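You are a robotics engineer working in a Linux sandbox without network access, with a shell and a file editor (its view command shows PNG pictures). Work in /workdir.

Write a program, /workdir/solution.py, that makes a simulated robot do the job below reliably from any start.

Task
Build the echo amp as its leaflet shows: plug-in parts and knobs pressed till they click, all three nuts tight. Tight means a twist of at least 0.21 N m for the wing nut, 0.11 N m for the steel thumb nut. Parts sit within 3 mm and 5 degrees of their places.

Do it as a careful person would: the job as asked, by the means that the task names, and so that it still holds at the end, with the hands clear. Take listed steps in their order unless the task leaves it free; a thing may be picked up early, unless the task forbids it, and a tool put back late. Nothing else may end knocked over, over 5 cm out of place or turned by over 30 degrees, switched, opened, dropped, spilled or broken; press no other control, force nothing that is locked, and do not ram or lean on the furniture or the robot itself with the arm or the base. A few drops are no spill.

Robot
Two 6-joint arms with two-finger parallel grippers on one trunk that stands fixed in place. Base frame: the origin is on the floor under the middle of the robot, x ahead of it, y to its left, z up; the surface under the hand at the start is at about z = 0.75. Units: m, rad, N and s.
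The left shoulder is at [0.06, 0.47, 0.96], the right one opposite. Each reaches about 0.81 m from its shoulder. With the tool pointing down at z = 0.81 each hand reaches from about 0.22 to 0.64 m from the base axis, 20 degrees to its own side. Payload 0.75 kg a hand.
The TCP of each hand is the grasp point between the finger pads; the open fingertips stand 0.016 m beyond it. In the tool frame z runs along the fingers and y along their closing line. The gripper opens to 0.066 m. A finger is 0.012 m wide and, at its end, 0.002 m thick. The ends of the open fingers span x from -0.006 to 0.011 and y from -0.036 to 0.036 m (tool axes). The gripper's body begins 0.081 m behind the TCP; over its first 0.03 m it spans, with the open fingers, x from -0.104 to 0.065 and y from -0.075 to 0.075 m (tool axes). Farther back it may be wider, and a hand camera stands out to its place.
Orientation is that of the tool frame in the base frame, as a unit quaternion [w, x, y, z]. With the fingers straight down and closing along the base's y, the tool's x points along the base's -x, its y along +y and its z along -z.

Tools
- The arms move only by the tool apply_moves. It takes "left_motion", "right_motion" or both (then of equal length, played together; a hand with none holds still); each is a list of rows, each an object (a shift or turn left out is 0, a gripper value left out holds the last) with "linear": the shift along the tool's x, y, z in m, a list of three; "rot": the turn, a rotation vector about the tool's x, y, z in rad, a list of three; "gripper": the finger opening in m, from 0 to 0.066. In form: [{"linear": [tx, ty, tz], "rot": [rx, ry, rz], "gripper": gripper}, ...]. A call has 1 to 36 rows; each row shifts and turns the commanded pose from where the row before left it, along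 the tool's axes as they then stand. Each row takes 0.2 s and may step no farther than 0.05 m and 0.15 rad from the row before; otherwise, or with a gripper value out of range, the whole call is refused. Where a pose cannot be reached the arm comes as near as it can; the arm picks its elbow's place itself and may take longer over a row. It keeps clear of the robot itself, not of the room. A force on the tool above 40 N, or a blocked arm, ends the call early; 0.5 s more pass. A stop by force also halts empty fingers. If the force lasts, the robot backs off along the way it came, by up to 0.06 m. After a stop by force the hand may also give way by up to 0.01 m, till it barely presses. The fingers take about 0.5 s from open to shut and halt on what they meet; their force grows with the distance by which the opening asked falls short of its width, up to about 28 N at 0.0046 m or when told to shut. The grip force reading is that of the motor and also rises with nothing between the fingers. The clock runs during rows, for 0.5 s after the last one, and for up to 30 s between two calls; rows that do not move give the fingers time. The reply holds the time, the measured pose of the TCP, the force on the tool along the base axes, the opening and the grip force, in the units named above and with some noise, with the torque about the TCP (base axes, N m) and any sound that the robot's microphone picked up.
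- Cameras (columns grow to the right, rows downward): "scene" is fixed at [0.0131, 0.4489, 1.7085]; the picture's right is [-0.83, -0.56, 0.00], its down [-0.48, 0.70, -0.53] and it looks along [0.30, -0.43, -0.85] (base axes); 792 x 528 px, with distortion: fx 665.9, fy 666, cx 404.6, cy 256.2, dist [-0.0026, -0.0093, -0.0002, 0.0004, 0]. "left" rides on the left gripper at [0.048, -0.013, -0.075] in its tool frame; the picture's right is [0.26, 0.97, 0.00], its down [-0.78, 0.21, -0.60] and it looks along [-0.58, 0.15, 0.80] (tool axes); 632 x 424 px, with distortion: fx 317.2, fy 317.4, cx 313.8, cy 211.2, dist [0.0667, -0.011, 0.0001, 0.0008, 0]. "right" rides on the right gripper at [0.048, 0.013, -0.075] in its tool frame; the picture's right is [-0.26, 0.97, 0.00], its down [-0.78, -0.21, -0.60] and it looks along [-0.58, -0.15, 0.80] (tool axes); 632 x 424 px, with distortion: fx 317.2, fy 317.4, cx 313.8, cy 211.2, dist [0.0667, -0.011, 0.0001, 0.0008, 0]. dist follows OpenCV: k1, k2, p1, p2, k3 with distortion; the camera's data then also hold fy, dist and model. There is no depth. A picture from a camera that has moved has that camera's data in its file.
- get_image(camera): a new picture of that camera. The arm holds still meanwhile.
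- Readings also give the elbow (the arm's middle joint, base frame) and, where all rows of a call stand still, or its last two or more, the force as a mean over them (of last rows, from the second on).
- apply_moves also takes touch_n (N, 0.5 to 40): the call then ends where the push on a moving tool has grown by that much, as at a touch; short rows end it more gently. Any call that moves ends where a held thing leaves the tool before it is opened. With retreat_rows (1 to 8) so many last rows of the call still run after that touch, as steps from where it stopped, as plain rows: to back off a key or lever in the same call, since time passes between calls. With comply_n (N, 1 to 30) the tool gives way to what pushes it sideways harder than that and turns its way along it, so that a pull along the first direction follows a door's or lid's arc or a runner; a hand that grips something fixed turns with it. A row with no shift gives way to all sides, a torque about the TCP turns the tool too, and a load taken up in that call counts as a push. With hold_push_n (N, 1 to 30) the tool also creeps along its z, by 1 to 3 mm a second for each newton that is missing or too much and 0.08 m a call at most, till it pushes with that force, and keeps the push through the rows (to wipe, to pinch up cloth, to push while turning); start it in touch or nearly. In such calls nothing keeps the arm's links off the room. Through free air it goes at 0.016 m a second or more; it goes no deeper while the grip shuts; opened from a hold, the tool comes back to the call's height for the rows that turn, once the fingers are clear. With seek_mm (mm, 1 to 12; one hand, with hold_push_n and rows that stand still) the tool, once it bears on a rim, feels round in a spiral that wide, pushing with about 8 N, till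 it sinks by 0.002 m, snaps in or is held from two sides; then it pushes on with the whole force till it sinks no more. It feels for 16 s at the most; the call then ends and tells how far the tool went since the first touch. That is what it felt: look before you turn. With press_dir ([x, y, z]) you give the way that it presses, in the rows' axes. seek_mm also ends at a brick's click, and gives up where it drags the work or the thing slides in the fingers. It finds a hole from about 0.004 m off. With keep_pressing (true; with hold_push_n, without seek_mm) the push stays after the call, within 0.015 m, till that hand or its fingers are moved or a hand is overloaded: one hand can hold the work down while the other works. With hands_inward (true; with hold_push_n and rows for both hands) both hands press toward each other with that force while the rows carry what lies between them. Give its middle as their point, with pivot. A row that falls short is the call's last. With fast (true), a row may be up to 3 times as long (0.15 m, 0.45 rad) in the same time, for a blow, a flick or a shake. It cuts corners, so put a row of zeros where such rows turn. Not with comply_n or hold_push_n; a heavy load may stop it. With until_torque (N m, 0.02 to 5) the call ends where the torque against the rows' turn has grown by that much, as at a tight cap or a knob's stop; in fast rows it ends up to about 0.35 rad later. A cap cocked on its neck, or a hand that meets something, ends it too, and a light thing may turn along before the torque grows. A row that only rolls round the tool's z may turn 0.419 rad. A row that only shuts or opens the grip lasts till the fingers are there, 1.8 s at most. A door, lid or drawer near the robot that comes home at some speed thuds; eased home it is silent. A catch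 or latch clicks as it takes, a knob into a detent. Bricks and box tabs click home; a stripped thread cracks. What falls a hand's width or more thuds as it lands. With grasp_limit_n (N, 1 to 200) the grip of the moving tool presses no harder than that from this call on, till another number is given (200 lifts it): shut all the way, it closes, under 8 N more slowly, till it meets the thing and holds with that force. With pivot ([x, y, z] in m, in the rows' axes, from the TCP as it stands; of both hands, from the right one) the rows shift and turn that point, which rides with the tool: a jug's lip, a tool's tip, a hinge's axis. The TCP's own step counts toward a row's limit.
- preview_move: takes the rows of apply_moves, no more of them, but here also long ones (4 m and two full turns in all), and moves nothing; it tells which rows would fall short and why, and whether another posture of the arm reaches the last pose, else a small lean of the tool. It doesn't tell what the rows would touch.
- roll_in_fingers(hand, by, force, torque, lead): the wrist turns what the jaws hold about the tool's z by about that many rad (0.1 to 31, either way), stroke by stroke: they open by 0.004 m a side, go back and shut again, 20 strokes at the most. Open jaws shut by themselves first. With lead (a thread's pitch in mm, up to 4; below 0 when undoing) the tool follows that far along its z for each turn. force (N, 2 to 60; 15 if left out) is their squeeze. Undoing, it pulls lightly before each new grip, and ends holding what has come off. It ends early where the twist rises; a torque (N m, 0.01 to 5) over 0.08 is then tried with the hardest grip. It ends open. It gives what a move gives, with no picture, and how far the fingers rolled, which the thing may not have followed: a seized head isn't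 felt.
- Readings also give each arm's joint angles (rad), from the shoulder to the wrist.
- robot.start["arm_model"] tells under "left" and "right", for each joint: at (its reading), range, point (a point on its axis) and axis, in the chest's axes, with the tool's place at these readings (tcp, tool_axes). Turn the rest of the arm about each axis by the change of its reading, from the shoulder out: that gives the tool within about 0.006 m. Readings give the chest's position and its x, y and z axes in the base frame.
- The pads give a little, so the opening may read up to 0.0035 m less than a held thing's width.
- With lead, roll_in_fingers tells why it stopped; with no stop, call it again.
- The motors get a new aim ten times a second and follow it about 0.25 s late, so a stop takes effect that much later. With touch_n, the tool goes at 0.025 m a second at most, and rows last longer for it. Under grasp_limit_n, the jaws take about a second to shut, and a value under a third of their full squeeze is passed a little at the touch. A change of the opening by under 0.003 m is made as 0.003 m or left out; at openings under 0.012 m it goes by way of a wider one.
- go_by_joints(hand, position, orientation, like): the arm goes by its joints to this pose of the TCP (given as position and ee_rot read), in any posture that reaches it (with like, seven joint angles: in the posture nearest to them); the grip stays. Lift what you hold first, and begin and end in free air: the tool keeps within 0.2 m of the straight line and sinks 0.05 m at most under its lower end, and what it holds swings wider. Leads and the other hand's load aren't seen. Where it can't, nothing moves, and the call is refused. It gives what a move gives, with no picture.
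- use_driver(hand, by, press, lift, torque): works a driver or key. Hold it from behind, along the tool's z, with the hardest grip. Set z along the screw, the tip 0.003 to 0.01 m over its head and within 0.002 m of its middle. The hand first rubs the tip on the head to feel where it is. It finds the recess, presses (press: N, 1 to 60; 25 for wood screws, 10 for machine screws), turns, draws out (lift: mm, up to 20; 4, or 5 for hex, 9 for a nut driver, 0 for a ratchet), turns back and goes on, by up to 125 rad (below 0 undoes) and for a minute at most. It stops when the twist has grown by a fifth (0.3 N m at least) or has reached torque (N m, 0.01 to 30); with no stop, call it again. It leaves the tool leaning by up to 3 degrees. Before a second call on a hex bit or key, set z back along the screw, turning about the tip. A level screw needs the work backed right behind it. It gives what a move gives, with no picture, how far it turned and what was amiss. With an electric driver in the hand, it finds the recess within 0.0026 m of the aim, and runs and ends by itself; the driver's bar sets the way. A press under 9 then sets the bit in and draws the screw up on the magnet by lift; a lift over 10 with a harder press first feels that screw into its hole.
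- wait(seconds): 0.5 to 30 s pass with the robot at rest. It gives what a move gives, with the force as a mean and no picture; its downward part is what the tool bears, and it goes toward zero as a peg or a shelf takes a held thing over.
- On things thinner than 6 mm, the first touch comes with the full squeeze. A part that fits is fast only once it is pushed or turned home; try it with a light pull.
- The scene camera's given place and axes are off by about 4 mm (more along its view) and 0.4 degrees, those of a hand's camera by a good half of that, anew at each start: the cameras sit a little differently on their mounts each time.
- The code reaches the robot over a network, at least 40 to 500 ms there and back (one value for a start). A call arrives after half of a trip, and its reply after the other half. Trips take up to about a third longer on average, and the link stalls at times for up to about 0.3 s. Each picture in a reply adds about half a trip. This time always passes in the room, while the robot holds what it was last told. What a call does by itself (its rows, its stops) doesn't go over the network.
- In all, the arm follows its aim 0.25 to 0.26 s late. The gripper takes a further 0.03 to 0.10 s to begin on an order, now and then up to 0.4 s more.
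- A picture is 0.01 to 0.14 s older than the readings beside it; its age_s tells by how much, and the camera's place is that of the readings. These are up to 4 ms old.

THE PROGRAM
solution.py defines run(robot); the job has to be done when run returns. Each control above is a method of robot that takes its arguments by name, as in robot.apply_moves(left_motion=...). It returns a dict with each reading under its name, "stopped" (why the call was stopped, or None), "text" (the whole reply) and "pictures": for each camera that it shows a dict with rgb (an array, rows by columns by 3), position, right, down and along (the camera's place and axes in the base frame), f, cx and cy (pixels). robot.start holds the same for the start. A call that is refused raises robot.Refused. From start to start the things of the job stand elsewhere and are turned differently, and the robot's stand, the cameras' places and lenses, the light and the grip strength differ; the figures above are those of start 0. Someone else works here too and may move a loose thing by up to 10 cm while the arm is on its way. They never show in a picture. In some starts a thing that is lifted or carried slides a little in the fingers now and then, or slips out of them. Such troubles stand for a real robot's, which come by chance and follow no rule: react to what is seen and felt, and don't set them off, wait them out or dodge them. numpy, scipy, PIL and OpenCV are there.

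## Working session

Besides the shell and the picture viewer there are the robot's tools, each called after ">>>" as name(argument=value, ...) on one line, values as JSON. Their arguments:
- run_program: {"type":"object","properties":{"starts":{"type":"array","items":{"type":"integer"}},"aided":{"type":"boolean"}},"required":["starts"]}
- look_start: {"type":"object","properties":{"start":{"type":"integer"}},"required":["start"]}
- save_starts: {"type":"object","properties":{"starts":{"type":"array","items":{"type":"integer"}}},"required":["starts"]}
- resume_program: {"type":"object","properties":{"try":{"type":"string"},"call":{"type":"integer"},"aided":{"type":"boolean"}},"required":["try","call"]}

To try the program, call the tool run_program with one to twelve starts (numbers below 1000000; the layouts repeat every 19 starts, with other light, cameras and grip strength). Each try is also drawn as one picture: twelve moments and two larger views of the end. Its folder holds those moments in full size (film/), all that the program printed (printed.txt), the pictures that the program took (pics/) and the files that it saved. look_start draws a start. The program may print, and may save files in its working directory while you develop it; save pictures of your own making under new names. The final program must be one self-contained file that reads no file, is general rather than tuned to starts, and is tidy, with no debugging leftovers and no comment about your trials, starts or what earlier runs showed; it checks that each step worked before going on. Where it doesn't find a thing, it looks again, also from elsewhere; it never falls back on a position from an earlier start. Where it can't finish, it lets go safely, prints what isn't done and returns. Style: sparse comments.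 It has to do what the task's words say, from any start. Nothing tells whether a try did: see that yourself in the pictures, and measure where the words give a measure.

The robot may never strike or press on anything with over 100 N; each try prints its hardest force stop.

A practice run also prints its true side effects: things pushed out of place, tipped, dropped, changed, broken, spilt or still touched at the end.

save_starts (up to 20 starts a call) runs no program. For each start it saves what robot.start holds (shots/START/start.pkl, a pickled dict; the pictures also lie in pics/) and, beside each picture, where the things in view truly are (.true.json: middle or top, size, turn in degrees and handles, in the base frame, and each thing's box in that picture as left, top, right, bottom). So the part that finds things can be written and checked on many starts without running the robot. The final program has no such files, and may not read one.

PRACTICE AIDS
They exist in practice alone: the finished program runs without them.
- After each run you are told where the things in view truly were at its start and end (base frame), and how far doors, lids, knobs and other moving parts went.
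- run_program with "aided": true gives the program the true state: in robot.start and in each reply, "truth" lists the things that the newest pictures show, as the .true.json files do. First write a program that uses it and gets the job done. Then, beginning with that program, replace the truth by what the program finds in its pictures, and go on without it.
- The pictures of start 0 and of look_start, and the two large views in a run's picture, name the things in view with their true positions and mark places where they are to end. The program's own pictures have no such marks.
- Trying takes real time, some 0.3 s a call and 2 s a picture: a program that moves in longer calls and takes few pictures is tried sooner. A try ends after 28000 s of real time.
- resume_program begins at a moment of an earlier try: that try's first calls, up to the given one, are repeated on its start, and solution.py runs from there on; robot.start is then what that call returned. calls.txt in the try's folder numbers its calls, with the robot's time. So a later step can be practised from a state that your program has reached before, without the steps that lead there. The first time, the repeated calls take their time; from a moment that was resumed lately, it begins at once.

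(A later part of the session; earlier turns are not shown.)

>>> run_program(starts=[266,274,272,265,285,293,291,284], aided=true)

```text
start 266: the program ran to its end; ended at 144 s after 75 calls; force stops 0; side effects: none; picture: runs/073_start266/film.png
truly, at the start (base frame, m): amplifier chassis middle [0.466, -0.03, 0.786], turned -88.0 degrees; ring transformer middle [0.346, 0.15, 0.763], turned -51.0 degrees; clamp disc middle [0.307, -0.032, 0.754], turned -39.0 degrees; main board middle [0.513, -0.228, 0.764], turned -90.0 degrees; tone board middle [0.512, -0.314, 0.772], turned 0.0 degrees; amplifier hood middle [0.488, 0.214, 0.795], turned 89.0 degrees; wing nut middle [0.394, 0.392, 0.757], turned -120.0 degrees; capacitor middle [0.454, -0.504, 0.758], turned 93.0 degrees; capacitor middle [0.373, -0.202, 0.758], turned 28.0 degrees; heat sink middle [0.578, -0.266, 0.757], turned -21.0 degrees; relay middle [0.313, -0.348, 0.758], turned 6.0 degrees; blue player module middle [0.311, -0.207, 0.769], turned -108.0 degrees; red radio module middle [0.297, -0.25, 0.769], turned -108.0 degrees; flat fuse middle [0.597, -0.384, 0.753], turned 28.0 degrees; steel thumb nut middle [0.325, -0.513, 0.755], turned -107.0 degrees; steel thumb nut middle [0.387, -0.346, 0.755], turned -18.0 degrees
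truly, at the end (base frame, m): amplifier chassis middle [0.466, -0.03, 0.786], turned -88.0 degrees; ring transformer middle [0.346, 0.15, 0.763], turned -51.0 degrees; clamp disc middle [0.307, -0.032, 0.754], turned -39.0 degrees; main board middle [0.513, -0.228, 0.764], turned -90.0 degrees; tone board middle [0.512, -0.314, 0.772], turned 0.0 degrees; amplifier hood middle [0.488, 0.214, 0.795], turned 89.0 degrees; wing nut middle [0.394, 0.392, 0.757], turned -120.0 degrees; capacitor middle [0.454, -0.504, 0.758], turned 93.0 degrees; capacitor middle [0.373, -0.202, 0.758], turned 28.0 degrees; heat sink middle [0.578, -0.266, 0.757], turned -21.0 degrees; relay middle [0.313, -0.348, 0.758], turned 6.0 degrees; blue player module middle [0.311, -0.207, 0.769], turned -108.0 degrees; red radio module middle [0.297, -0.25, 0.769], turned -108.0 degrees; flat fuse middle [0.674, -0.407, 0.753], turned 28.0 degrees; steel thumb nut middle [0.325, -0.513, 0.755], turned -107.0 degrees; steel thumb nut middle [0.387, -0.346, 0.755], turned -18.0 degrees
trials 1

start 274: the program ran to its end; ended at 1344 s after 1029 calls; force stops 0; side effects: none; picture: runs/073_start274/film.png
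truly, at the start (base frame, m): amplifier chassis middle [0.463, 0.06, 0.786], turned -88.0 degrees; ring transformer middle [0.308, 0.196, 0.763], turned -31.0 degrees; clamp disc middle [0.302, 0.328, 0.754], turned -61.0 degrees; main board middle [0.489, -0.137, 0.764], turned -89.0 degrees; tone board middle [0.61, -0.268, 0.772], turned 113.0 degrees; amplifier hood middle [0.483, 0.333, 0.795], turned -90.0 degrees; wing nut middle [0.376, 0.361, 0.757], turned 14.0 degrees; capacitor middle [0.325, -0.363, 0.758], turned 49.0 degrees; capacitor middle [0.378, -0.299, 0.758], turned -107.0 degrees; heat sink middle [0.395, -0.38, 0.757], turned 96.0 degrees; relay middle [0.485, -0.244, 0.758], turned -154.0 degrees; blue player module middle [0.342, -0.133, 0.769], turned -101.0 degrees; red radio module middle [0.333, -0.177, 0.769], turned -101.0 degrees; flat fuse middle [0.529, -0.256, 0.753], turned -120.0 degrees; steel thumb nut middle [0.407, -0.076, 0.755], turned 117.0 degrees; steel thumb nut middle [0.526, -0.326, 0.755], turned 55.0 degrees
truly, at the end (base frame, m): amplifier chassis middle [0.463, 0.06, 0.786], turned -88.0 degrees; ring transformer middle [0.308, 0.196, 0.763], turned -31.0 degrees; clamp disc middle [0.302, 0.328, 0.754], turned -61.0 degrees; main board middle [0.489, -0.137, 0.764], turned -89.0 degrees; tone board middle [0.61, -0.268, 0.772], turned 113.0 degrees; amplifier hood middle [0.483, 0.333, 0.795], turned -90.0 degrees; wing nut middle [0.376, 0.361, 0.757], turned 14.0 degrees; capacitor middle [0.325, -0.363, 0.758], turned 49.0 degrees; capacitor middle [0.378, -0.299, 0.758], turned -107.0 degrees; heat sink middle [0.395, -0.38, 0.757], turned 96.0 degrees; relay middle [0.485, -0.244, 0.758], turned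 -154.0 degrees; blue player module middle [0.342, -0.133, 0.769], turned -101.0 degrees; red radio module middle [0.333, -0.177, 0.769], turned -101.0 degrees; flat fuse middle [0.492, -0.321, 0.753], turned -121.0 degrees; steel thumb nut middle [0.407, -0.076, 0.755], turned 117.0 degrees; steel thumb nut middle [0.526, -0.326, 0.755], turned 55.0 degrees
trials 79

start 272: the program ran to its end; ended at 424 s after 309 calls; force stops 1, the hardest at 40 N; side effects: am fuse on the floor; picture: runs/073_start272/film.png
truly, at the start (base frame, m): amplifier chassis middle [0.504, -0.016, 0.786], turned -99.0 degrees; ring transformer middle [0.36, 0.205, 0.763], turned -21.0 degrees; clamp disc middle [0.489, 0.401, 0.754], turned -152.0 degrees; main board middle [0.556, -0.227, 0.764], turned -94.0 degrees; tone board middle [0.369, -0.483, 0.775], turned 94.0 degrees; amplifier hood middle [0.533, 0.239, 0.795], turned -91.0 degrees; wing nut middle [0.416, 0.334, 0.757], turned 25.0 degrees; capacitor middle [0.552, -0.429, 0.758], turned -139.0 degrees; capacitor middle [0.498, -0.348, 0.758], turned -6.0 degrees; heat sink middle [0.677, -0.468, 0.757], turned -121.0 degrees; relay middle [0.435, -0.444, 0.758], turned -157.0 degrees; blue player module middle [0.366, -0.234, 0.769], turned -64.0 degrees; red radio module middle [0.386, -0.274, 0.769], turned -64.0 degrees; flat fuse middle [0.33, -0.404, 0.753], turned -6.0 degrees; steel thumb nut middle [0.488, -0.171, 0.755], turned 86.0 degrees; steel thumb nut middle [0.386, -0.369, 0.755], turned -94.0 degrees
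truly, at the end (base frame, m): amplifier chassis middle [0.504, -0.016, 0.786], turned -99.0 degrees; ring transformer middle [0.36, 0.205, 0.763], turned -21.0 degrees; clamp disc middle [0.489, 0.401, 0.754], turned -152.0 degrees; main board middle [0.556, -0.227, 0.764], turned -94.0 degrees; tone board middle [0.369, -0.483, 0.774], turned 94.0 degrees; amplifier hood middle [0.533, 0.239, 0.795], turned -91.0 degrees; wing nut middle [0.416, 0.334, 0.757], turned 25.0 degrees; capacitor middle [0.552, -0.429, 0.758], turned -139.0 degrees; capacitor middle [0.498, -0.348, 0.758], turned -6.0 degrees; heat sink middle [0.677, -0.468, 0.757], turned -121.0 degrees; relay middle [0.435, -0.444, 0.758], turned -157.0 degrees; blue player module middle [0.366, -0.234, 0.769], turned -64.0 degrees; red radio module middle [0.386, -0.274, 0.769], turned -64.0 degrees; flat fuse middle [0.112, -0.591, 0.003], turned -139.0 degrees; steel thumb nut middle [0.488, -0.171, 0.755], turned 86.0 degrees; steel thumb nut middle [0.386, -0.369, 0.755], turned -94.0 degrees
trials 8

start 265: the program ran to its end; ended at 132 s after 60 calls; force stops 0; side effects: none; picture: runs/073_start265/film.png
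truly, at the start (base frame, m): amplifier chassis middle [0.451, 0.135, 0.786], turned -104.0 degrees; ring transformer middle [0.399, 0.53, 0.763], turned 4.0 degrees; main board middle [0.513, -0.078, 0.764], turned -90.0 degrees; tone board middle [0.322, -0.024, 0.772], turned 92.0 degrees; amplifier hood middle [0.473, 0.377, 0.795], turned -90.0 degrees; wing nut middle [0.309, 0.371, 0.757], turned 116.0 degrees; capacitor middle [0.379, -0.348, 0.758], turned -107.0 degrees; capacitor middle [0.442, -0.207, 0.758], turned -147.0 degrees; heat sink middle [0.322, -0.214, 0.757], turned -76.0 degrees; relay middle [0.519, -0.239, 0.758], turned -68.0 degrees; blue player module middle [0.376, -0.044, 0.769], turned -95.0 degrees; red radio module middle [0.372, -0.089, 0.769], turned -95.0 degrees; flat fuse middle [0.466, -0.136, 0.753], turned -116.0 degrees; steel thumb nut middle [0.649, -0.211, 0.755], turned -175.0 degrees; steel thumb nut middle [0.583, -0.166, 0.755], turned -27.0 degrees; amplifier knob middle [0.574, 0.509, 0.758], turned -138.0 degrees
truly, at the end (base frame, m): amplifier chassis middle [0.451, 0.135, 0.786], turned -104.0 degrees; ring transformer middle [0.399, 0.53, 0.763], turned 4.0 degrees; clamp disc middle [0.311, 0.122, 0.754], turned -167.0 degrees; main board middle [0.513, -0.078, 0.764], turned -90.0 degrees; tone board middle [0.322, -0.024, 0.772], turned 92.0 degrees; amplifier hood middle [0.473, 0.377, 0.795], turned -90.0 degrees; wing nut middle [0.309, 0.371, 0.757], turned 116.0 degrees; capacitor middle [0.379, -0.348, 0.758], turned -107.0 degrees; capacitor middle [0.442, -0.207, 0.758], turned -147.0 degrees; heat sink middle [0.322, -0.214, 0.757], turned -76.0 degrees; relay middle [0.519, -0.239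, 0.758], turned -68.0 degrees; blue player module middle [0.376, -0.044, 0.769], turned -95.0 degrees; red radio module middle [0.372, -0.089, 0.769], turned -95.0 degrees; flat fuse middle [0.466, -0.136, 0.753], turned -116.0 degrees; steel thumb nut middle [0.649, -0.211, 0.755], turned -175.0 degrees; steel thumb nut middle [0.583, -0.166, 0.755], turned -27.0 degrees
trials 0

start 285: the program ran to its end; ended at 2633 s after 1865 calls; force stops 0; side effects: none; picture: runs/073_start285/film.png
truly, at the start (base frame, m): amplifier chassis middle [0.466, -0.03, 0.786], turned -88.0 degrees; ring transformer middle [0.346, 0.15, 0.763], turned -51.0 degrees; clamp disc middle [0.307, -0.032, 0.754], turned -39.0 degrees; main board middle [0.513, -0.228, 0.764], turned -90.0 degrees; tone board middle [0.512, -0.314, 0.772], turned 0.0 degrees; amplifier hood middle [0.488, 0.214, 0.795], turned 89.0 degrees; wing nut middle [0.394, 0.392, 0.757], turned -120.0 degrees; capacitor middle [0.454, -0.504, 0.758], turned 93.0 degrees; capacitor middle [0.373, -0.202, 0.758], turned 28.0 degrees; heat sink middle [0.578, -0.266, 0.757], turned -21.0 degrees; relay middle [0.313, -0.348, 0.758], turned 6.0 degrees; blue player module middle [0.311, -0.207, 0.769], turned -108.0 degrees; red radio module middle [0.297, -0.25, 0.769], turned -108.0 degrees; flat fuse middle [0.597, -0.384, 0.753], turned 28.0 degrees; steel thumb nut middle [0.387, -0.346, 0.755], turned -18.0 degrees; amplifier knob middle [0.514, 0.354, 0.758], turned -56.0 degrees
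truly, at the end (base frame, m): amplifier chassis middle [0.466, -0.03, 0.786], turned -88.0 degrees; ring transformer middle [0.346, 0.15, 0.763], turned -51.0 degrees; clamp disc middle [0.307, -0.032, 0.754], turned -39.0 degrees; main board middle [0.513, -0.228, 0.764], turned -90.0 degrees; tone board middle [0.512, -0.314, 0.772], turned 0.0 degrees; amplifier hood middle [0.488, 0.214, 0.795], turned 89.0 degrees; wing nut middle [0.394, 0.392, 0.757], turned -120.0 degrees; capacitor middle [0.454, -0.504, 0.758], turned 93.0 degrees; capacitor middle [0.373, -0.202, 0.758], turned 28.0 degrees; heat sink middle [0.578, -0.266, 0.757], turned -21.0 degrees; relay middle [0.313, -0.348, 0.758], turned 6.0 degrees; blue player module middle [0.311, -0.207, 0.769], turned -108.0 degrees; red radio module middle [0.297, -0.25, 0.769], turned -108.0 degrees; flat fuse middle [0.598, -0.381, 0.753], turned -21.0 degrees; steel thumb nut middle [0.325, -0.513, 0.755], turned -107.0 degrees; steel thumb nut middle [0.387, -0.346, 0.755], turned -18.0 degrees
trials 73

start 293: the program ran to its end; ended at 1397 s after 1015 calls; force stops 0; side effects: none; picture: runs/073_start293/film.png
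truly, at the start (base frame, m): amplifier chassis middle [0.463, 0.06, 0.786], turned -88.0 degrees; ring transformer middle [0.308, 0.195, 0.763], turned -32.0 degrees; clamp disc middle [0.302, 0.328, 0.754], turned -61.0 degrees; main board middle [0.489, -0.137, 0.764], turned -89.0 degrees; tone board middle [0.61, -0.268, 0.772], turned 113.0 degrees; amplifier hood middle [0.483, 0.332, 0.795], turned -90.0 degrees; wing nut middle [0.376, 0.361, 0.757], turned 13.0 degrees; capacitor middle [0.325, -0.363, 0.758], turned 49.0 degrees; capacitor middle [0.378, -0.299, 0.758], turned -107.0 degrees; heat sink middle [0.395, -0.38, 0.757], turned 96.0 degrees; relay middle [0.485, -0.244, 0.758], turned -154.0 degrees; blue player module middle [0.342, -0.133, 0.769], turned -101.0 degrees; red radio module middle [0.333, -0.177, 0.769], turned -101.0 degrees; flat fuse middle [0.529, -0.257, 0.753], turned -120.0 degrees; steel thumb nut middle [0.407, -0.076, 0.755], turned 117.0 degrees; steel thumb nut middle [0.526, -0.326, 0.755], turned 55.0 degrees
truly, at the end (base frame, m): amplifier chassis middle [0.463, 0.06, 0.786], turned -88.0 degrees; ring transformer middle [0.308, 0.195, 0.763], turned -32.0 degrees; clamp disc middle [0.302, 0.328, 0.754], turned -61.0 degrees; main board middle [0.489, -0.137, 0.764], turned -89.0 degrees; tone board middle [0.61, -0.268, 0.772], turned 113.0 degrees; amplifier hood middle [0.483, 0.332, 0.795], turned -90.0 degrees; wing nut middle [0.376, 0.361, 0.757], turned 13.0 degrees; capacitor middle [0.325, -0.363, 0.758], turned 49.0 degrees; capacitor middle [0.378, -0.299, 0.758], turned -107.0 degrees; heat sink middle [0.395, -0.38, 0.757], turned 96.0 degrees; relay middle [0.485, -0.244, 0.758], turned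 -154.0 degrees; blue player module middle [0.342, -0.133, 0.769], turned -101.0 degrees; red radio module middle [0.333, -0.177, 0.769], turned -101.0 degrees; flat fuse middle [0.496, -0.225, 0.753], turned 61.0 degrees; steel thumb nut middle [0.407, -0.076, 0.755], turned 117.0 degrees; steel thumb nut middle [0.526, -0.326, 0.755], turned 55.0 degrees
trials 38

start 291: the program ran to its end; ended at 2866 s after 1707 calls; force stops 0; side effects: none; picture: runs/073_start291/film.png
truly, at the start (base frame, m): amplifier chassis middle [0.504, -0.016, 0.786], turned -99.0 degrees; ring transformer middle [0.36, 0.205, 0.763], turned -21.0 degrees; clamp disc middle [0.489, 0.401, 0.754], turned -152.0 degrees; main board middle [0.556, -0.227, 0.764], turned -94.0 degrees; tone board middle [0.369, -0.484, 0.775], turned 94.0 degrees; amplifier hood middle [0.533, 0.239, 0.795], turned -91.0 degrees; wing nut middle [0.417, 0.334, 0.757], turned 25.0 degrees; capacitor middle [0.552, -0.429, 0.758], turned -139.0 degrees; capacitor middle [0.498, -0.348, 0.758], turned -6.0 degrees; heat sink middle [0.677, -0.468, 0.757], turned -121.0 degrees; relay middle [0.435, -0.444, 0.758], turned -157.0 degrees; blue player module middle [0.366, -0.234, 0.769], turned -64.0 degrees; red radio module middle [0.386, -0.275, 0.769], turned -64.0 degrees; flat fuse middle [0.33, -0.405, 0.753], turned -6.0 degrees; steel thumb nut middle [0.488, -0.172, 0.755], turned 86.0 degrees; steel thumb nut middle [0.386, -0.369, 0.755], turned -94.0 degrees
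truly, at the end (base frame, m): amplifier chassis middle [0.504, -0.016, 0.786], turned -99.0 degrees; ring transformer middle [0.36, 0.205, 0.763], turned -21.0 degrees; clamp disc middle [0.489, 0.401, 0.754], turned -152.0 degrees; main board middle [0.556, -0.227, 0.764], turned -94.0 degrees; tone board middle [0.369, -0.484, 0.774], turned 94.0 degrees; amplifier hood middle [0.533, 0.239, 0.795], turned -91.0 degrees; wing nut middle [0.417, 0.334, 0.757], turned 25.0 degrees; capacitor middle [0.552, -0.429, 0.758], turned -139.0 degrees; capacitor middle [0.498, -0.348, 0.758], turned -6.0 degrees; heat sink middle [0.677, -0.468, 0.757], turned -121.0 degrees; relay middle [0.435, -0.444, 0.758], turned -157.0 degrees; blue player module middle [0.366, -0.234, 0.769], turned -64.0 degrees; red radio module middle [0.386, -0.275, 0.769], turned -64.0 degrees; flat fuse middle [0.334, -0.4, 0.753], turned -17.0 degrees; steel thumb nut middle [0.488, -0.172, 0.755], turned 86.0 degrees; steel thumb nut middle [0.386, -0.369, 0.755], turned -94.0 degrees
trials 59

start 284: the program ran to its end; ended at 105 s after 60 calls; force stops 0; side effects: none; picture: runs/073_start284/film.png
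truly, at the start (base frame, m): amplifier chassis middle [0.451, 0.135, 0.786], turned -104.0 degrees; ring transformer middle [0.399, 0.53, 0.763], turned 4.0 degrees; clamp disc middle [0.311, 0.122, 0.754], turned -167.0 degrees; main board middle [0.513, -0.078, 0.764], turned -90.0 degrees; tone board middle [0.322, -0.024, 0.772], turned 92.0 degrees; amplifier hood middle [0.473, 0.377, 0.795], turned -90.0 degrees; wing nut middle [0.309, 0.371, 0.757], turned 116.0 degrees; capacitor middle [0.379, -0.348, 0.758], turned -107.0 degrees; capacitor middle [0.442, -0.207, 0.758], turned -147.0 degrees; heat sink middle [0.322, -0.214, 0.757], turned -76.0 degrees; relay middle [0.519, -0.239, 0.758], turned -68.0 degrees; blue player module middle [0.376, -0.044, 0.769], turned -95.0 degrees; red radio module middle [0.372, -0.089, 0.769], turned -95.0 degrees; flat fuse middle [0.466, -0.136, 0.753], turned -116.0 degrees; steel thumb nut middle [0.649, -0.211, 0.755], turned -175.0 degrees; steel thumb nut middle [0.583, -0.166, 0.755], turned -27.0 degrees
truly, at the end (base frame, m): amplifier chassis middle [0.451, 0.135, 0.786], turned -104.0 degrees; ring transformer middle [0.399, 0.53, 0.763], turned 4.0 degrees; clamp disc middle [0.311, 0.122, 0.754], turned -167.0 degrees; main board middle [0.513, -0.078, 0.764], turned -90.0 degrees; tone board middle [0.322, -0.024, 0.772], turned 92.0 degrees; amplifier hood middle [0.473, 0.377, 0.795], turned -90.0 degrees; wing nut middle [0.309, 0.371, 0.757], turned 116.0 degrees; capacitor middle [0.379, -0.348, 0.758], turned -107.0 degrees; capacitor middle [0.442, -0.207, 0.758], turned -147.0 degrees; heat sink middle [0.322, -0.214, 0.757], turned -76.0 degrees; relay middle [0.519, -0.239, 0.758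], turned -68.0 degrees; blue player module middle [0.376, -0.044, 0.769], turned -95.0 degrees; red radio module middle [0.372, -0.089, 0.769], turned -95.0 degrees; flat fuse middle [0.466, -0.136, 0.753], turned -116.0 degrees; steel thumb nut middle [0.649, -0.211, 0.755], turned -175.0 degrees; steel thumb nut middle [0.583, -0.166, 0.755], turned -27.0 degrees
trials 0
```

```bash
cd /workdir; cat runs/073_*/res.txt | sort -n -k1,1 -k2,2 | awk '{k=$1" "$2; n[k]++; o=$4; if(o=="ok"){ if($10=="chk") o="ok"; else o="okN"}; c[k" "o]++; os[o]=1} END{for(k in n){s=k" n="n[k]; for(o in os) if(c[k" "o]) s=s" "o":"c[k" "o]; print s}}' | sort -n; echo; cat runs/073_*/res.txt | grep -v " ok " | sort -n; echo; cat runs/073_*/res.txt | grep " ok " | sort -n | awk '{printf "%s/%s/%s g%s>%s d%s,%s s%s | ", $1,$2,$3,$5,$6,$8,$9,$11; if(NR%4==0) print ""}'
```

```text
12.0 200 n=18 miss:5 carry:1 ok:12
12.0 6 n=23 miss:3 carry:1 ok:19
18.0 200 n=14 miss:5 carry:1 ok:8
18.0 6 n=9 miss:5 ok:4
36.0 200 n=22 miss:10 carry:1 ok:11
36.0 6 n=30 miss:11 lift:1 ok:18
42.0 200 n=18 miss:5 ok:13
42.0 6 n=17 miss:5 ok:12
48.0 200 n=19 miss:4 carry:2 ok:13
48.0 6 n=14 miss:8 carry:1 ok:5
72.0 200 n=17 miss:7 carry:2 ok:8
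72.0 6 n=19 miss:7 carry:2 ok:10
78.0 200 n=16 miss:6 carry:1 ok:9
78.0 6 n=24 miss:6 carry:3 ok:15

12.0 200 -32 miss -1 -1 - - -1 moved fw 0.0 side 0.0
12.0 200 -40 miss -1 -1 - - -1 moved fw 0.0 side 0.0
12.0 200 -40 miss -1 -1 - - -1 moved fw 0.0 side 0.0
12.0 200 -40 miss -1 -1 - - -1 moved fw 0.0 side 0.0
12.0 200 -40 miss -1 -1 - - -1 moved fw 0.0 side 0.0
12.0 200 32 carry 17.6 -1 d 0.4 -0.1 chk 1.3 moved fw -9.2 side 43.0
12.0 6 -32 miss -1 -1 - - -1 moved fw 0.0 side 0.0
12.0 6 -40 carry 18.7 -1 d 1.8 -0.4 chk 1.9 moved fw 19.6 side 43.9
12.0 6 32 miss -1 -1 - - -1 moved fw 0.0 side 0.0
12.0 6 32 miss -1 -1 - - -1 moved fw 0.0 side 0.0
18.0 200 -32 miss -1 -1 - - -1 moved fw 0.0 side 0.0
18.0 200 -40 miss -1 -1 - - -1 moved fw 0.0 side 0.0
18.0 200 32 carry 18.0 -1 d 2.7 -0.3 chk 2.5 moved fw -14.1 side 64.0
18.0 200 32 miss -1 -1 - - -1 moved fw 0.0 side 0.0
18.0 200 32 miss -1 -1 - - -1 moved fw 0.0 side 0.0
18.0 200 32 miss -1 -1 - - -1 moved fw 0.0 side 0.0
18.0 6 -40 miss -1 -1 - - -1 moved fw 0.0 side 0.0
18.0 6 -40 miss -1 -1 - - -1 moved fw 0.0 side 0.0
18.0 6 32 miss -1 -1 - - -1 moved fw 0.0 side 0.0
18.0 6 32 miss -1 -1 - - -1 moved fw 0.0 side 0.0
18.0 6 32 miss -1 -1 - - -1 moved fw 0.0 side 0.0
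36.0 200 -32 miss -1 -1 - - -1 moved fw 0.0 side 0.0
36.0 200 -32 miss -1 -1 - - -1 moved fw 0.0 side 0.0
36.0 200 -32 miss -1 -1 - - -1 moved fw 0.0 side 0.0
36.0 200 -40 miss -1 -1 - - -1 moved fw 0.0 side 0.0
36.0 200 -40 miss -1 -1 - - -1 moved fw 0.0 side 0.0
36.0 200 32 carry 23.1 -1 d -1.4 -0.2 chk 0.8 moved fw -176.0 side 19.2
36.0 200 32 miss -1 -1 - - -1 moved fw 0.0 side 0.0
36.0 200 32 miss -1 -1 - - -1 moved fw 0.0 side 0.0
36.0 200 40 miss -1 -1 - - -1 moved fw 0.0 side 0.0
36.0 200 40 miss -1 -1 - - -1 moved fw 0.0 side 0.0
36.0 200 40 miss -1 -1 - - -1 moved fw 0.0 side 0.0
36.0 6 -32 miss -1 -1 - - -1 moved fw 0.0 side 0.0
36.0 6 -32 miss -1 -1 - - -1 moved fw 0.0 side 0.0
36.0 6 -32 miss -1 -1 - - -1 moved fw 0.0 side 0.0
36.0 6 -32 miss -1 -1 - - -1 moved fw 0.0 side 0.0
36.0 6 -32 miss -1 -1 - - -1 moved fw 0.0 side 0.0
36.0 6 -32 miss -1 -1 - - -1 moved fw 0.0 side 0.0
36.0 6 -32 miss -1 -1 - - -1 moved fw 0.0 side 0.0
36.0 6 -40 lift 26.4 -1 d -0.4 -22.3 - -1 moved fw 0.7 side 2.1
36.0 6 -40 miss -1 -1 - - -1 moved fw 0.0 side 0.0
36.0 6 -40 miss -1 -1 - - -1 moved fw 0.2 side 2.8
36.0 6 32 miss -1 -1 - - -1 moved fw 0.0 side 0.0
36.0 6 40 miss -1 -1 - - -1 moved fw 0.0 side 0.0
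42.0 200 -32 miss -1 -1 - - -1 moved fw 0.0 side 0.0
42.0 200 -32 miss -1 -1 - - -1 moved fw 0.0 side 0.0
42.0 200 -32 miss -1 -1 - - -1 moved fw 0.0 side 0.0
42.0 200 32 miss -1 -1 - - -1 moved fw 0.0 side 0.0
42.0 200 40 miss -1 -1 - - -1 moved fw 0.0 side 0.0
42.0 6 32 miss -1 -1 - - -1 moved fw 0.0 side 0.0
42.0 6 32 miss -1 -1 - - -1 moved fw 0.0 side 0.0
42.0 6 32 miss -1 -1 - - -1 moved fw 0.0 side 0.0
42.0 6 40 miss -1 -1 - - -1 moved fw 0.0 side 0.0
42.0 6 40 miss -1 -1 - - -1 moved fw 0.0 side 0.0
48.0 200 -32 miss -1 -1 - - -1 moved fw 0.0 side 0.0
48.0 200 -32 miss -1 -1 - - -1 moved fw 0.0 side 0.0
48.0 200 -40 carry 23.3 -1 d 0.7 1.1 chk 0.9 moved fw -77.3 side 25.1
48.0 200 32 carry 23.4 -1 d -1.0 -0.6 chk 1.5 moved fw -78.2 side 799.8
48.0 200 32 miss -1 -1 - - -1 moved fw 0.0 side 0.0
48.0 200 40 miss -1 -1 - - -1 moved fw 0.0 side 0.0
48.0 6 -32 miss -1 -1 - - -1 moved fw -0.1 side 3.2
48.0 6 -32 miss -1 -1 - - -1 moved fw 0.0 side 0.0
48.0 6 -32 miss -1 -1 - - -1 moved fw 0.0 side 0.0
48.0 6 -32 miss -1 -1 - - -1 moved fw 0.0 side 0.0
48.0 6 32 carry 23.9 -1 d -0.4 0.1 chk 1.3 moved fw -2.6 side 3.5
48.0 6 32 miss -1 -1 - - -1 moved fw 0.0 side 0.0
48.0 6 32 miss -1 -1 - - -1 moved fw 0.0 side 0.0
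48.0 6 32 miss -1 -1 - - -1 moved fw 0.0 side 0.0
48.0 6 32 miss -1 -1 - - -1 moved fw 0.0 side 0.0
72.0 200 -32 miss -1 -1 - - -1 moved fw 0.0 side 0.0
72.0 200 -40 miss -1 -1 - - -1 moved fw 0.0 side 0.0
72.0 200 -40 miss -1 -1 - - -1 moved fw 0.0 side 0.0
72.0 200 32 carry 15.8 -1 d 3.3 0.3 chk 1.6 moved fw -4.3 side 12.4
72.0 200 32 carry 16.1 -1 d 1.9 0.2 chk 1.7 moved fw -4.7 side 24.6
72.0 200 32 miss -1 -1 - - -1 moved fw 0.0 side 0.0
72.0 200 32 miss -1 -1 - - -1 moved fw 0.0 side 0.0
72.0 200 32 miss -1 -1 - - -1 moved fw 0.0 side 0.0
72.0 200 32 miss -1 -1 - - -1 moved fw 0.0 side 0.0
72.0 6 -32 carry 16.5 -1 d 3.1 -0.2 chk 3.4 moved fw 16.0 side 42.5
72.0 6 -32 miss -1 -1 - - -1 moved fw 0.0 side 0.0
72.0 6 -32 miss -1 -1 - - -1 moved fw 37.0 side 71.3
72.0 6 -40 carry 16.4 -1 d 3.9 -0.7 chk 2.6 moved fw -3.9 side 4.7
72.0 6 -40 miss -1 -1 - - -1 moved fw 0.0 side 0.0
72.0 6 -40 miss -1 -1 - - -1 moved fw 0.0 side 0.0
72.0 6 32 miss -1 -1 - - -1 moved fw 0.0 side 0.0
72.0 6 32 miss -1 -1 - - -1 moved fw 0.0 side 0.0
72.0 6 40 miss -1 -1 - - -1 moved fw 0.0 side 0.0
78.0 200 -32 miss -1 -1 - - -1 moved fw 0.0 side 0.0
78.0 200 -32 miss -1 -1 - - -1 moved fw 0.0 side 0.0
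78.0 200 -32 miss -1 -1 - - -1 moved fw 0.0 side 0.0
78.0 200 -40 miss -1 -1 - - -1 moved fw 0.0 side 0.0
78.0 200 -40 miss -1 -1 - - -1 moved fw 0.0 side 0.0
78.0 200 -40 miss -1 -1 - - -1 moved fw 0.0 side 0.0
78.0 200 32 carry 15.8 -1 d 0.7 -0.4 chk 0.2 moved fw 4.5 side 0.3
78.0 6 -32 carry 16.4 -1 d 1.6 0.1 chk 2.0 moved fw 15.7 side 44.0
78.0 6 -32 miss -1 -1 - - -1 moved fw 0.0 side 0.0
78.0 6 -40 carry 16.6 -1 d 1.6 -0.0 chk 1.6 moved fw 40.0 side 24.0
78.0 6 -40 miss -1 -1 - - -1 moved fw 0.0 side 0.0
78.0 6 -40 miss -1 -1 - - -1 moved fw 0.0 side 0.0
78.0 6 -40 miss -1 -1 - - -1 moved fw 0.0 side 0.0
78.0 6 -40 miss -1 -1 - - -1 moved fw 0.0 side 0.0
78.0 6 32 carry 16.7 -1 d 1.2 -0.2 chk 1.7 moved fw -40.7 side 12.4
78.0 6 40 miss -1 -1 - - -1 moved fw 0.0 side 0.0

12.0/200/-32 g18.0>18.0 d1.0,-0.5 s1.4 | 12.0/200/-32 g18.0>18.0 d2.4,0.6 s2.7 | 12.0/200/-40 g17.7>17.7 d-8.4,1.4 s2.3 | 12.0/200/-40 g17.8>17.8 d0.5,0.0 s0.8 | 
12.0/200/-40 g18.0>18.0 d0.0,-0.4 s1.3 | 12.0/200/-40 g18.7>18.5 d-4.7,2.3 s3.4 | 12.0/200/32 g17.6>17.6 d-1.4,-0.6 s2.1 | 12.0/200/32 g17.7>17.7 d0.4,0.2 s0.2 | 
12.0/200/32 g17.8>17.8 d1.9,0.2 s2.7 | 12.0/200/32 g17.8>18.0 d0.6,2.8 s0.7 | 12.0/200/40 g17.6>17.6 d3.6,0.6 s1.7 | 12.0/200/40 g17.8>17.8 d2.1,0.9 s1.4 | 
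12.0/6/-32 g18.3>18.3 d1.5,0.9 s1.0 | 12.0/6/-32 g18.4>18.4 d3.4,-0.5 s2.7 | 12.0/6/-32 g18.5>18.5 d1.9,-0.9 s0.6 | 12.0/6/-32 g18.5>18.5 d2.3,0.5 s0.4 | 
12.0/6/-32 g18.6>18.6 d1.3,0.0 s2.0 | 12.0/6/-40 g18.4>18.4 d3.0,-0.3 s2.0 | 12.0/6/-40 g18.5>18.5 d0.9,-0.5 s1.4 | 12.0/6/-40 g18.7>18.7 d1.5,-0.2 s1.5 | 
12.0/6/32 g18.3>18.3 d2.0,-0.3 s0.2 | 12.0/6/32 g18.5>18.5 d1.0,-0.5 s0.7 | 12.0/6/32 g18.5>18.5 d1.0,-0.6 s2.8 | 12.0/6/32 g18.6>18.6 d0.4,-0.7 s1.4 | 
12.0/6/32 g18.6>18.6 d2.5,0.2 s3.1 | 12.0/6/32 g18.6>18.8 d3.1,0.0 s3.7 | 12.0/6/32 g18.7>18.7 d-0.1,-0.2 s1.7 | 12.0/6/40 g18.3>18.5 d1.8,0.4 s1.1 | 
12.0/6/40 g18.4>18.4 d1.4,0.2 s3.7 | 12.0/6/40 g18.4>18.4 d2.1,-0.4 s3.3 | 12.0/6/40 g18.6>18.6 d2.2,0.7 s2.9 | 18.0/200/-32 g17.7>17.7 d2.9,0.2 s1.2 | 
18.0/200/-32 g18.0>18.0 d0.7,2.3 s3.2 | 18.0/200/-32 g18.0>18.0 d1.7,-0.2 s3.3 | 18.0/200/-32 g18.0>18.0 d3.9,1.0 s3.3 | 18.0/200/-40 g17.8>17.8 d2.7,0.5 s3.1 | 
18.0/200/32 g17.8>17.8 d2.3,0.7 s2.6 | 18.0/200/32 g18.0>18.0 d-0.2,0.6 s1.8 | 18.0/200/40 g17.8>17.8 d2.7,0.4 s3.7 | 18.0/6/-32 g18.4>18.4 d2.5,0.2 s3.0 | 
18.0/6/32 g18.5>18.5 d4.6,-0.3 s3.4 | 18.0/6/32 g18.7>18.7 d3.1,-0.2 s3.6 | 18.0/6/40 g18.4>18.4 d3.8,0.9 s5.1 | 36.0/200/-32 g23.2>23.2 d0.1,-0.6 s0.9 | 
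36.0/200/-32 g23.2>23.2 d0.2,-0.2 s0.5 | 36.0/200/-32 g23.3>23.3 d0.1,0.6 s0.6 | 36.0/200/-40 g23.2>23.2 d-0.6,-0.4 s1.0 | 36.0/200/-40 g23.4>23.4 d0.3,-0.3 s0.9 | 
36.0/200/32 g23.1>23.1 d-0.3,-0.4 s0.7 | 36.0/200/32 g23.1>23.1 d-0.7,-0.2 s1.4 | 36.0/200/32 g23.1>23.3 d-1.1,-0.2 s0.9 | 36.0/200/32 g23.2>23.2 d-0.1,-0.4 s0.8 | 
36.0/200/32 g23.3>23.3 d-0.5,-0.7 s0.7 | 36.0/200/40 g23.2>23.2 d0.6,0.1 s0.9 | 36.0/6/-32 g23.8>23.8 d-0.2,-0.4 s1.4 | 36.0/6/-32 g23.8>23.8 d-0.9,-0.5 s1.5 | 
36.0/6/-32 g23.9>23.9 d-0.2,-0.5 s1.0 | 36.0/6/-32 g23.9>23.9 d-0.2,0.0 s0.8 | 36.0/6/-32 g23.9>23.9 d0.0,-1.0 s0.4 | 36.0/6/-32 g23.9>23.9 d0.2,-0.6 s1.1 | 
36.0/6/-32 g23.9>23.9 d0.8,-0.1 s0.8 | 36.0/6/-32 g24.0>23.8 d-0.0,0.2 s0.9 | 36.0/6/-32 g24.2>24.2 d1.1,0.8 s0.3 | 36.0/6/-32 g24.2>24.2 d1.3,-1.0 s0.6 | 
36.0/6/-32 g24.5>24.2 d-0.8,-0.6 s0.7 | 36.0/6/-40 g24.2>24.2 d-0.4,-0.1 s1.1 | 36.0/6/-40 g24.5>23.9 d-0.9,-0.7 s1.0 | 36.0/6/32 g23.9>23.9 d0.5,-0.2 s0.6 | 
36.0/6/32 g24.0>24.0 d-0.4,0.6 s1.4 | 36.0/6/32 g24.0>24.0 d-0.7,-0.3 s1.8 | 36.0/6/32 g24.2>24.2 d-0.8,-0.5 s1.8 | 36.0/6/40 g24.2>23.9 d0.7,-0.4 s0.8 | 
42.0/200/-32 g23.5>23.5 d-0.4,-0.0 s1.1 | 42.0/200/-32 g23.6>23.6 d-0.2,0.2 s0.7 | 42.0/200/-32 g23.6>23.6 d-0.4,-0.4 s0.9 | 42.0/200/-32 g23.8>23.8 d-0.3,-0.0 s1.5 | 
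42.0/200/-40 g23.5>23.5 d-0.3,0.2 s0.6 | 42.0/200/-40 g23.5>23.5 d-1.1,0.0 s1.3 | 42.0/200/-40 g23.5>23.5 d-1.7,0.2 s1.1 | 42.0/200/-40 g23.5>23.5 d0.2,-0.1 s0.6 | 
42.0/200/-40 g23.6>23.6 d-0.4,-0.3 s1.1 | 42.0/200/-40 g23.6>23.6 d-0.5,0.2 s0.6 | 42.0/200/-40 g23.6>23.6 d-1.5,-0.4 s0.9 | 42.0/200/32 g23.6>23.6 d-0.3,-0.2 s0.6 | 
42.0/200/40 g23.6>23.6 d0.2,0.3 s1.1 | 42.0/6/-32 g24.2>24.2 d-0.6,-0.2 s0.8 | 42.0/6/-32 g24.2>24.2 d-0.6,0.1 s0.9 | 42.0/6/-32 g24.2>24.2 d-0.8,-0.3 s1.1 | 
42.0/6/-32 g24.2>24.2 d0.7,-0.1 s0.1 | 42.0/6/-32 g24.5>24.5 d-0.1,-0.8 s1.0 | 42.0/6/-32 g24.5>24.5 d-1.0,0.0 s0.7 | 42.0/6/-40 g24.4>24.4 d-0.4,-0.6 s0.9 | 
42.0/6/32 g24.0>24.0 d0.0,0.4 s0.9 | 42.0/6/32 g24.4>24.4 d-1.3,-0.5 s0.7 | 42.0/6/32 g24.5>24.5 d-1.0,-0.9 s0.2 | 42.0/6/32 g24.5>24.5 d0.4,-0.4 s0.6 | 
42.0/6/40 g24.0>24.2 d-0.6,-0.4 s1.7 | 48.0/200/-32 g23.1>23.1 d-0.3,-0.3 s0.8 | 48.0/200/-32 g23.2>23.2 d-0.4,-0.1 s0.4 | 48.0/200/-32 g23.2>23.2 d-0.6,-0.5 s0.7 | 
48.0/200/-32 g23.3>23.3 d0.4,-0.2 s0.9 | 48.0/200/-32 g23.3>23.3 d0.9,0.6 s0.8 | 48.0/200/-32 g23.4>23.4 d-0.3,-0.2 s0.7 | 48.0/200/-32 g23.4>23.4 d-0.5,0.1 s0.6 | 
48.0/200/-32 g23.6>23.2 d-0.2,0.0 s0.8 | 48.0/200/-32 g23.6>23.6 d-0.1,-0.7 s0.4 | 48.0/200/-40 g23.3>23.3 d-2.2,0.1 s0.6 | 48.0/200/-40 g23.4>23.4 d0.2,0.2 s1.0 | 
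48.0/200/-40 g23.5>23.5 d-1.0,-0.4 s1.2 | 48.0/200/32 g23.2>23.2 d-0.0,0.6 s0.4 | 48.0/6/-32 g24.0>24.0 d-0.4,-0.3 s1.1 | 48.0/6/-32 g24.2>24.2 d-0.6,-0.1 s1.0 | 
48.0/6/-40 g24.2>24.2 d-0.7,-0.7 s0.6 | 48.0/6/32 g24.2>24.2 d-0.4,0.4 s1.3 | 48.0/6/32 g24.2>24.2 d-0.6,-0.6 s0.2 | 72.0/200/-32 g15.8>15.8 d-5.8,0.1 s3.3 | 
72.0/200/-32 g15.8>15.8 d3.5,0.2 s1.8 | 72.0/200/-32 g16.1>15.8 d0.4,0.1 s0.8 | 72.0/200/-40 g15.8>15.8 d-1.6,-0.5 s1.2 | 72.0/200/-40 g15.8>15.8 d1.0,-0.3 s1.7 | 
72.0/200/32 g15.6>15.6 d4.2,0.1 s4.0 | 72.0/200/32 g15.8>15.8 d5.0,1.5 s4.1 | 72.0/200/32 g16.0>15.8 d2.1,1.1 s1.7 | 72.0/6/-32 g16.5>16.5 d-4.6,-0.4 s1.9 | 
72.0/6/-32 g16.7>16.7 d2.7,-0.2 s2.0 | 72.0/6/-40 g16.4>16.4 d-3.5,0.1 s2.6 | 72.0/6/-40 g16.5>16.5 d2.2,0.1 s1.2 | 72.0/6/-40 g16.6>16.6 d3.6,-0.3 s1.4 | 
72.0/6/-40 g16.7>16.7 d0.7,-0.9 s0.8 | 72.0/6/32 g16.5>16.5 d-2.4,-0.3 s1.9 | 72.0/6/32 g16.7>16.7 d3.1,-0.2 s4.1 | 72.0/6/40 g16.4>16.4 d4.0,0.3 s5.0 | 
72.0/6/40 g16.4>16.4 d4.5,0.3 s6.3 | 78.0/200/-32 g15.8>15.8 d-0.8,-0.0 s1.0 | 78.0/200/-32 g16.0>16.0 d1.9,0.6 s2.5 | 78.0/200/-40 g15.8>15.8 d-1.1,0.2 s0.8 | 
78.0/200/-40 g15.8>15.8 d0.1,-0.8 s1.3 | 78.0/200/-40 g15.8>15.8 d1.9,0.3 s2.0 | 78.0/200/32 g15.8>15.8 d0.2,-0.6 s1.4 | 78.0/200/32 g15.8>15.8 d0.7,0.0 s0.8 | 
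78.0/200/32 g15.8>15.8 d2.1,0.7 s2.1 | 78.0/200/40 g15.8>15.8 d0.9,0.5 s0.5 | 78.0/6/-32 g16.5>16.5 d1.3,-0.4 s1.2 | 78.0/6/-32 g16.5>16.5 d3.5,-0.3 s2.7 | 
78.0/6/-32 g16.9>16.5 d1.7,-0.0 s2.4 | 78.0/6/-32 g22.2>16.5 d1.9,-0.3 s1.9 | 78.0/6/-40 g16.4>16.4 d-1.0,-0.8 s1.1 | 78.0/6/-40 g16.5>16.5 d-0.4,0.2 s1.2 | 
78.0/6/-40 g16.5>16.5 d0.6,-0.8 s1.5 | 78.0/6/32 g16.3>16.3 d1.5,-0.1 s1.2 | 78.0/6/32 g16.4>16.4 d2.0,0.1 s1.5 | 78.0/6/32 g16.5>16.5 d-0.3,-0.9 s0.7 | 
78.0/6/32 g16.5>16.5 d-2.8,-0.4 s2.8 | 78.0/6/32 g16.5>16.5 d0.8,-0.6 s1.2 | 78.0/6/32 g16.7>16.7 d1.8,-0.1 s0.6 | 78.0/6/40 g16.6>16.6 d2.5,-0.3 s3.2 | 
78.0/6/40 g16.7>16.7 d1.4,-1.0 s0.9 | 
```

```bash
cd /workdir; for d in runs/073_*; do echo $d; grep -h "FAIL" $d/log.txt | cut -c1-110 | sort | uniq -c; grep -v " ok " $d/res.txt | grep -v "fw 0.0 side 0.0"; done
```

```text
runs/073_start265
runs/073_start266
      1 FAIL Failed('the fuse is not where it was')
72.0 6 -32 miss -1 -1 - - -1 moved fw 37.0 side 71.3
runs/073_start272
      1 FAIL Failed('no free way for the arm')
      1 FAIL Stopped('stopped in row 17 (right hand): the held thing left the tool; the commanded pose is now the meas
78.0 200 32 carry 15.8 -1 d 0.7 -0.4 chk 0.2 moved fw 4.5 side 0.3
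48.0 200 32 carry 23.4 -1 d -1.0 -0.6 chk 1.5 moved fw -78.2 side 799.8
runs/073_start274
     80 FAIL Failed('the fuse is not where it was')
runs/073_start284
runs/073_start285
      4 FAIL Failed('no free way for the arm')
      1 FAIL Stopped('stopped in row 4 (right hand): the held thing left the tool; the commanded pose is now the measu
      1 FAIL Stopped('stopped in row 7 (right hand): the held thing left the tool; the commanded pose is now the measu
72.0 6 -32 carry 16.5 -1 d 3.1 -0.2 chk 3.4 moved fw 16.0 side 42.5
12.0 6 -40 carry 18.7 -1 d 1.8 -0.4 chk 1.9 moved fw 19.6 side 43.9
48.0 200 -40 carry 23.3 -1 d 0.7 1.1 chk 0.9 moved fw -77.3 side 25.1
12.0 200 32 carry 17.6 -1 d 0.4 -0.1 chk 1.3 moved fw -9.2 side 43.0
36.0 200 32 carry 23.1 -1 d -1.4 -0.2 chk 0.8 moved fw -176.0 side 19.2
18.0 200 32 carry 18.0 -1 d 2.7 -0.3 chk 2.5 moved fw -14.1 side 64.0
runs/073_start291
      1 FAIL Failed('left behind')
      4 FAIL Failed('no free way for the arm')
      5 FAIL Failed('the grip missed the fuse')
72.0 200 32 carry 15.8 -1 d 3.3 0.3 chk 1.6 moved fw -4.3 side 12.4
78.0 6 32 carry 16.7 -1 d 1.2 -0.2 chk 1.7 moved fw -40.7 side 12.4
36.0 6 -40 miss -1 -1 - - -1 moved fw 0.2 side 2.8
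36.0 6 -40 lift 26.4 -1 d -0.4 -22.3 - -1 moved fw 0.7 side 2.1
72.0 200 32 carry 16.1 -1 d 1.9 0.2 chk 1.7 moved fw -4.7 side 24.6
48.0 6 32 carry 23.9 -1 d -0.4 0.1 chk 1.3 moved fw -2.6 side 3.5
runs/073_start293
      3 FAIL Failed('no free way for the arm')
      1 FAIL Failed('the grip missed the fuse')
72.0 6 -40 carry 16.4 -1 d 3.9 -0.7 chk 2.6 moved fw -3.9 side 4.7
48.0 6 -32 miss -1 -1 - - -1 moved fw -0.1 side 3.2
78.0 6 -40 carry 16.6 -1 d 1.6 -0.0 chk 1.6 moved fw 40.0 side 24.0
78.0 6 -32 carry 16.4 -1 d 1.6 0.1 chk 2.0 moved fw 15.7 side 44.0
```

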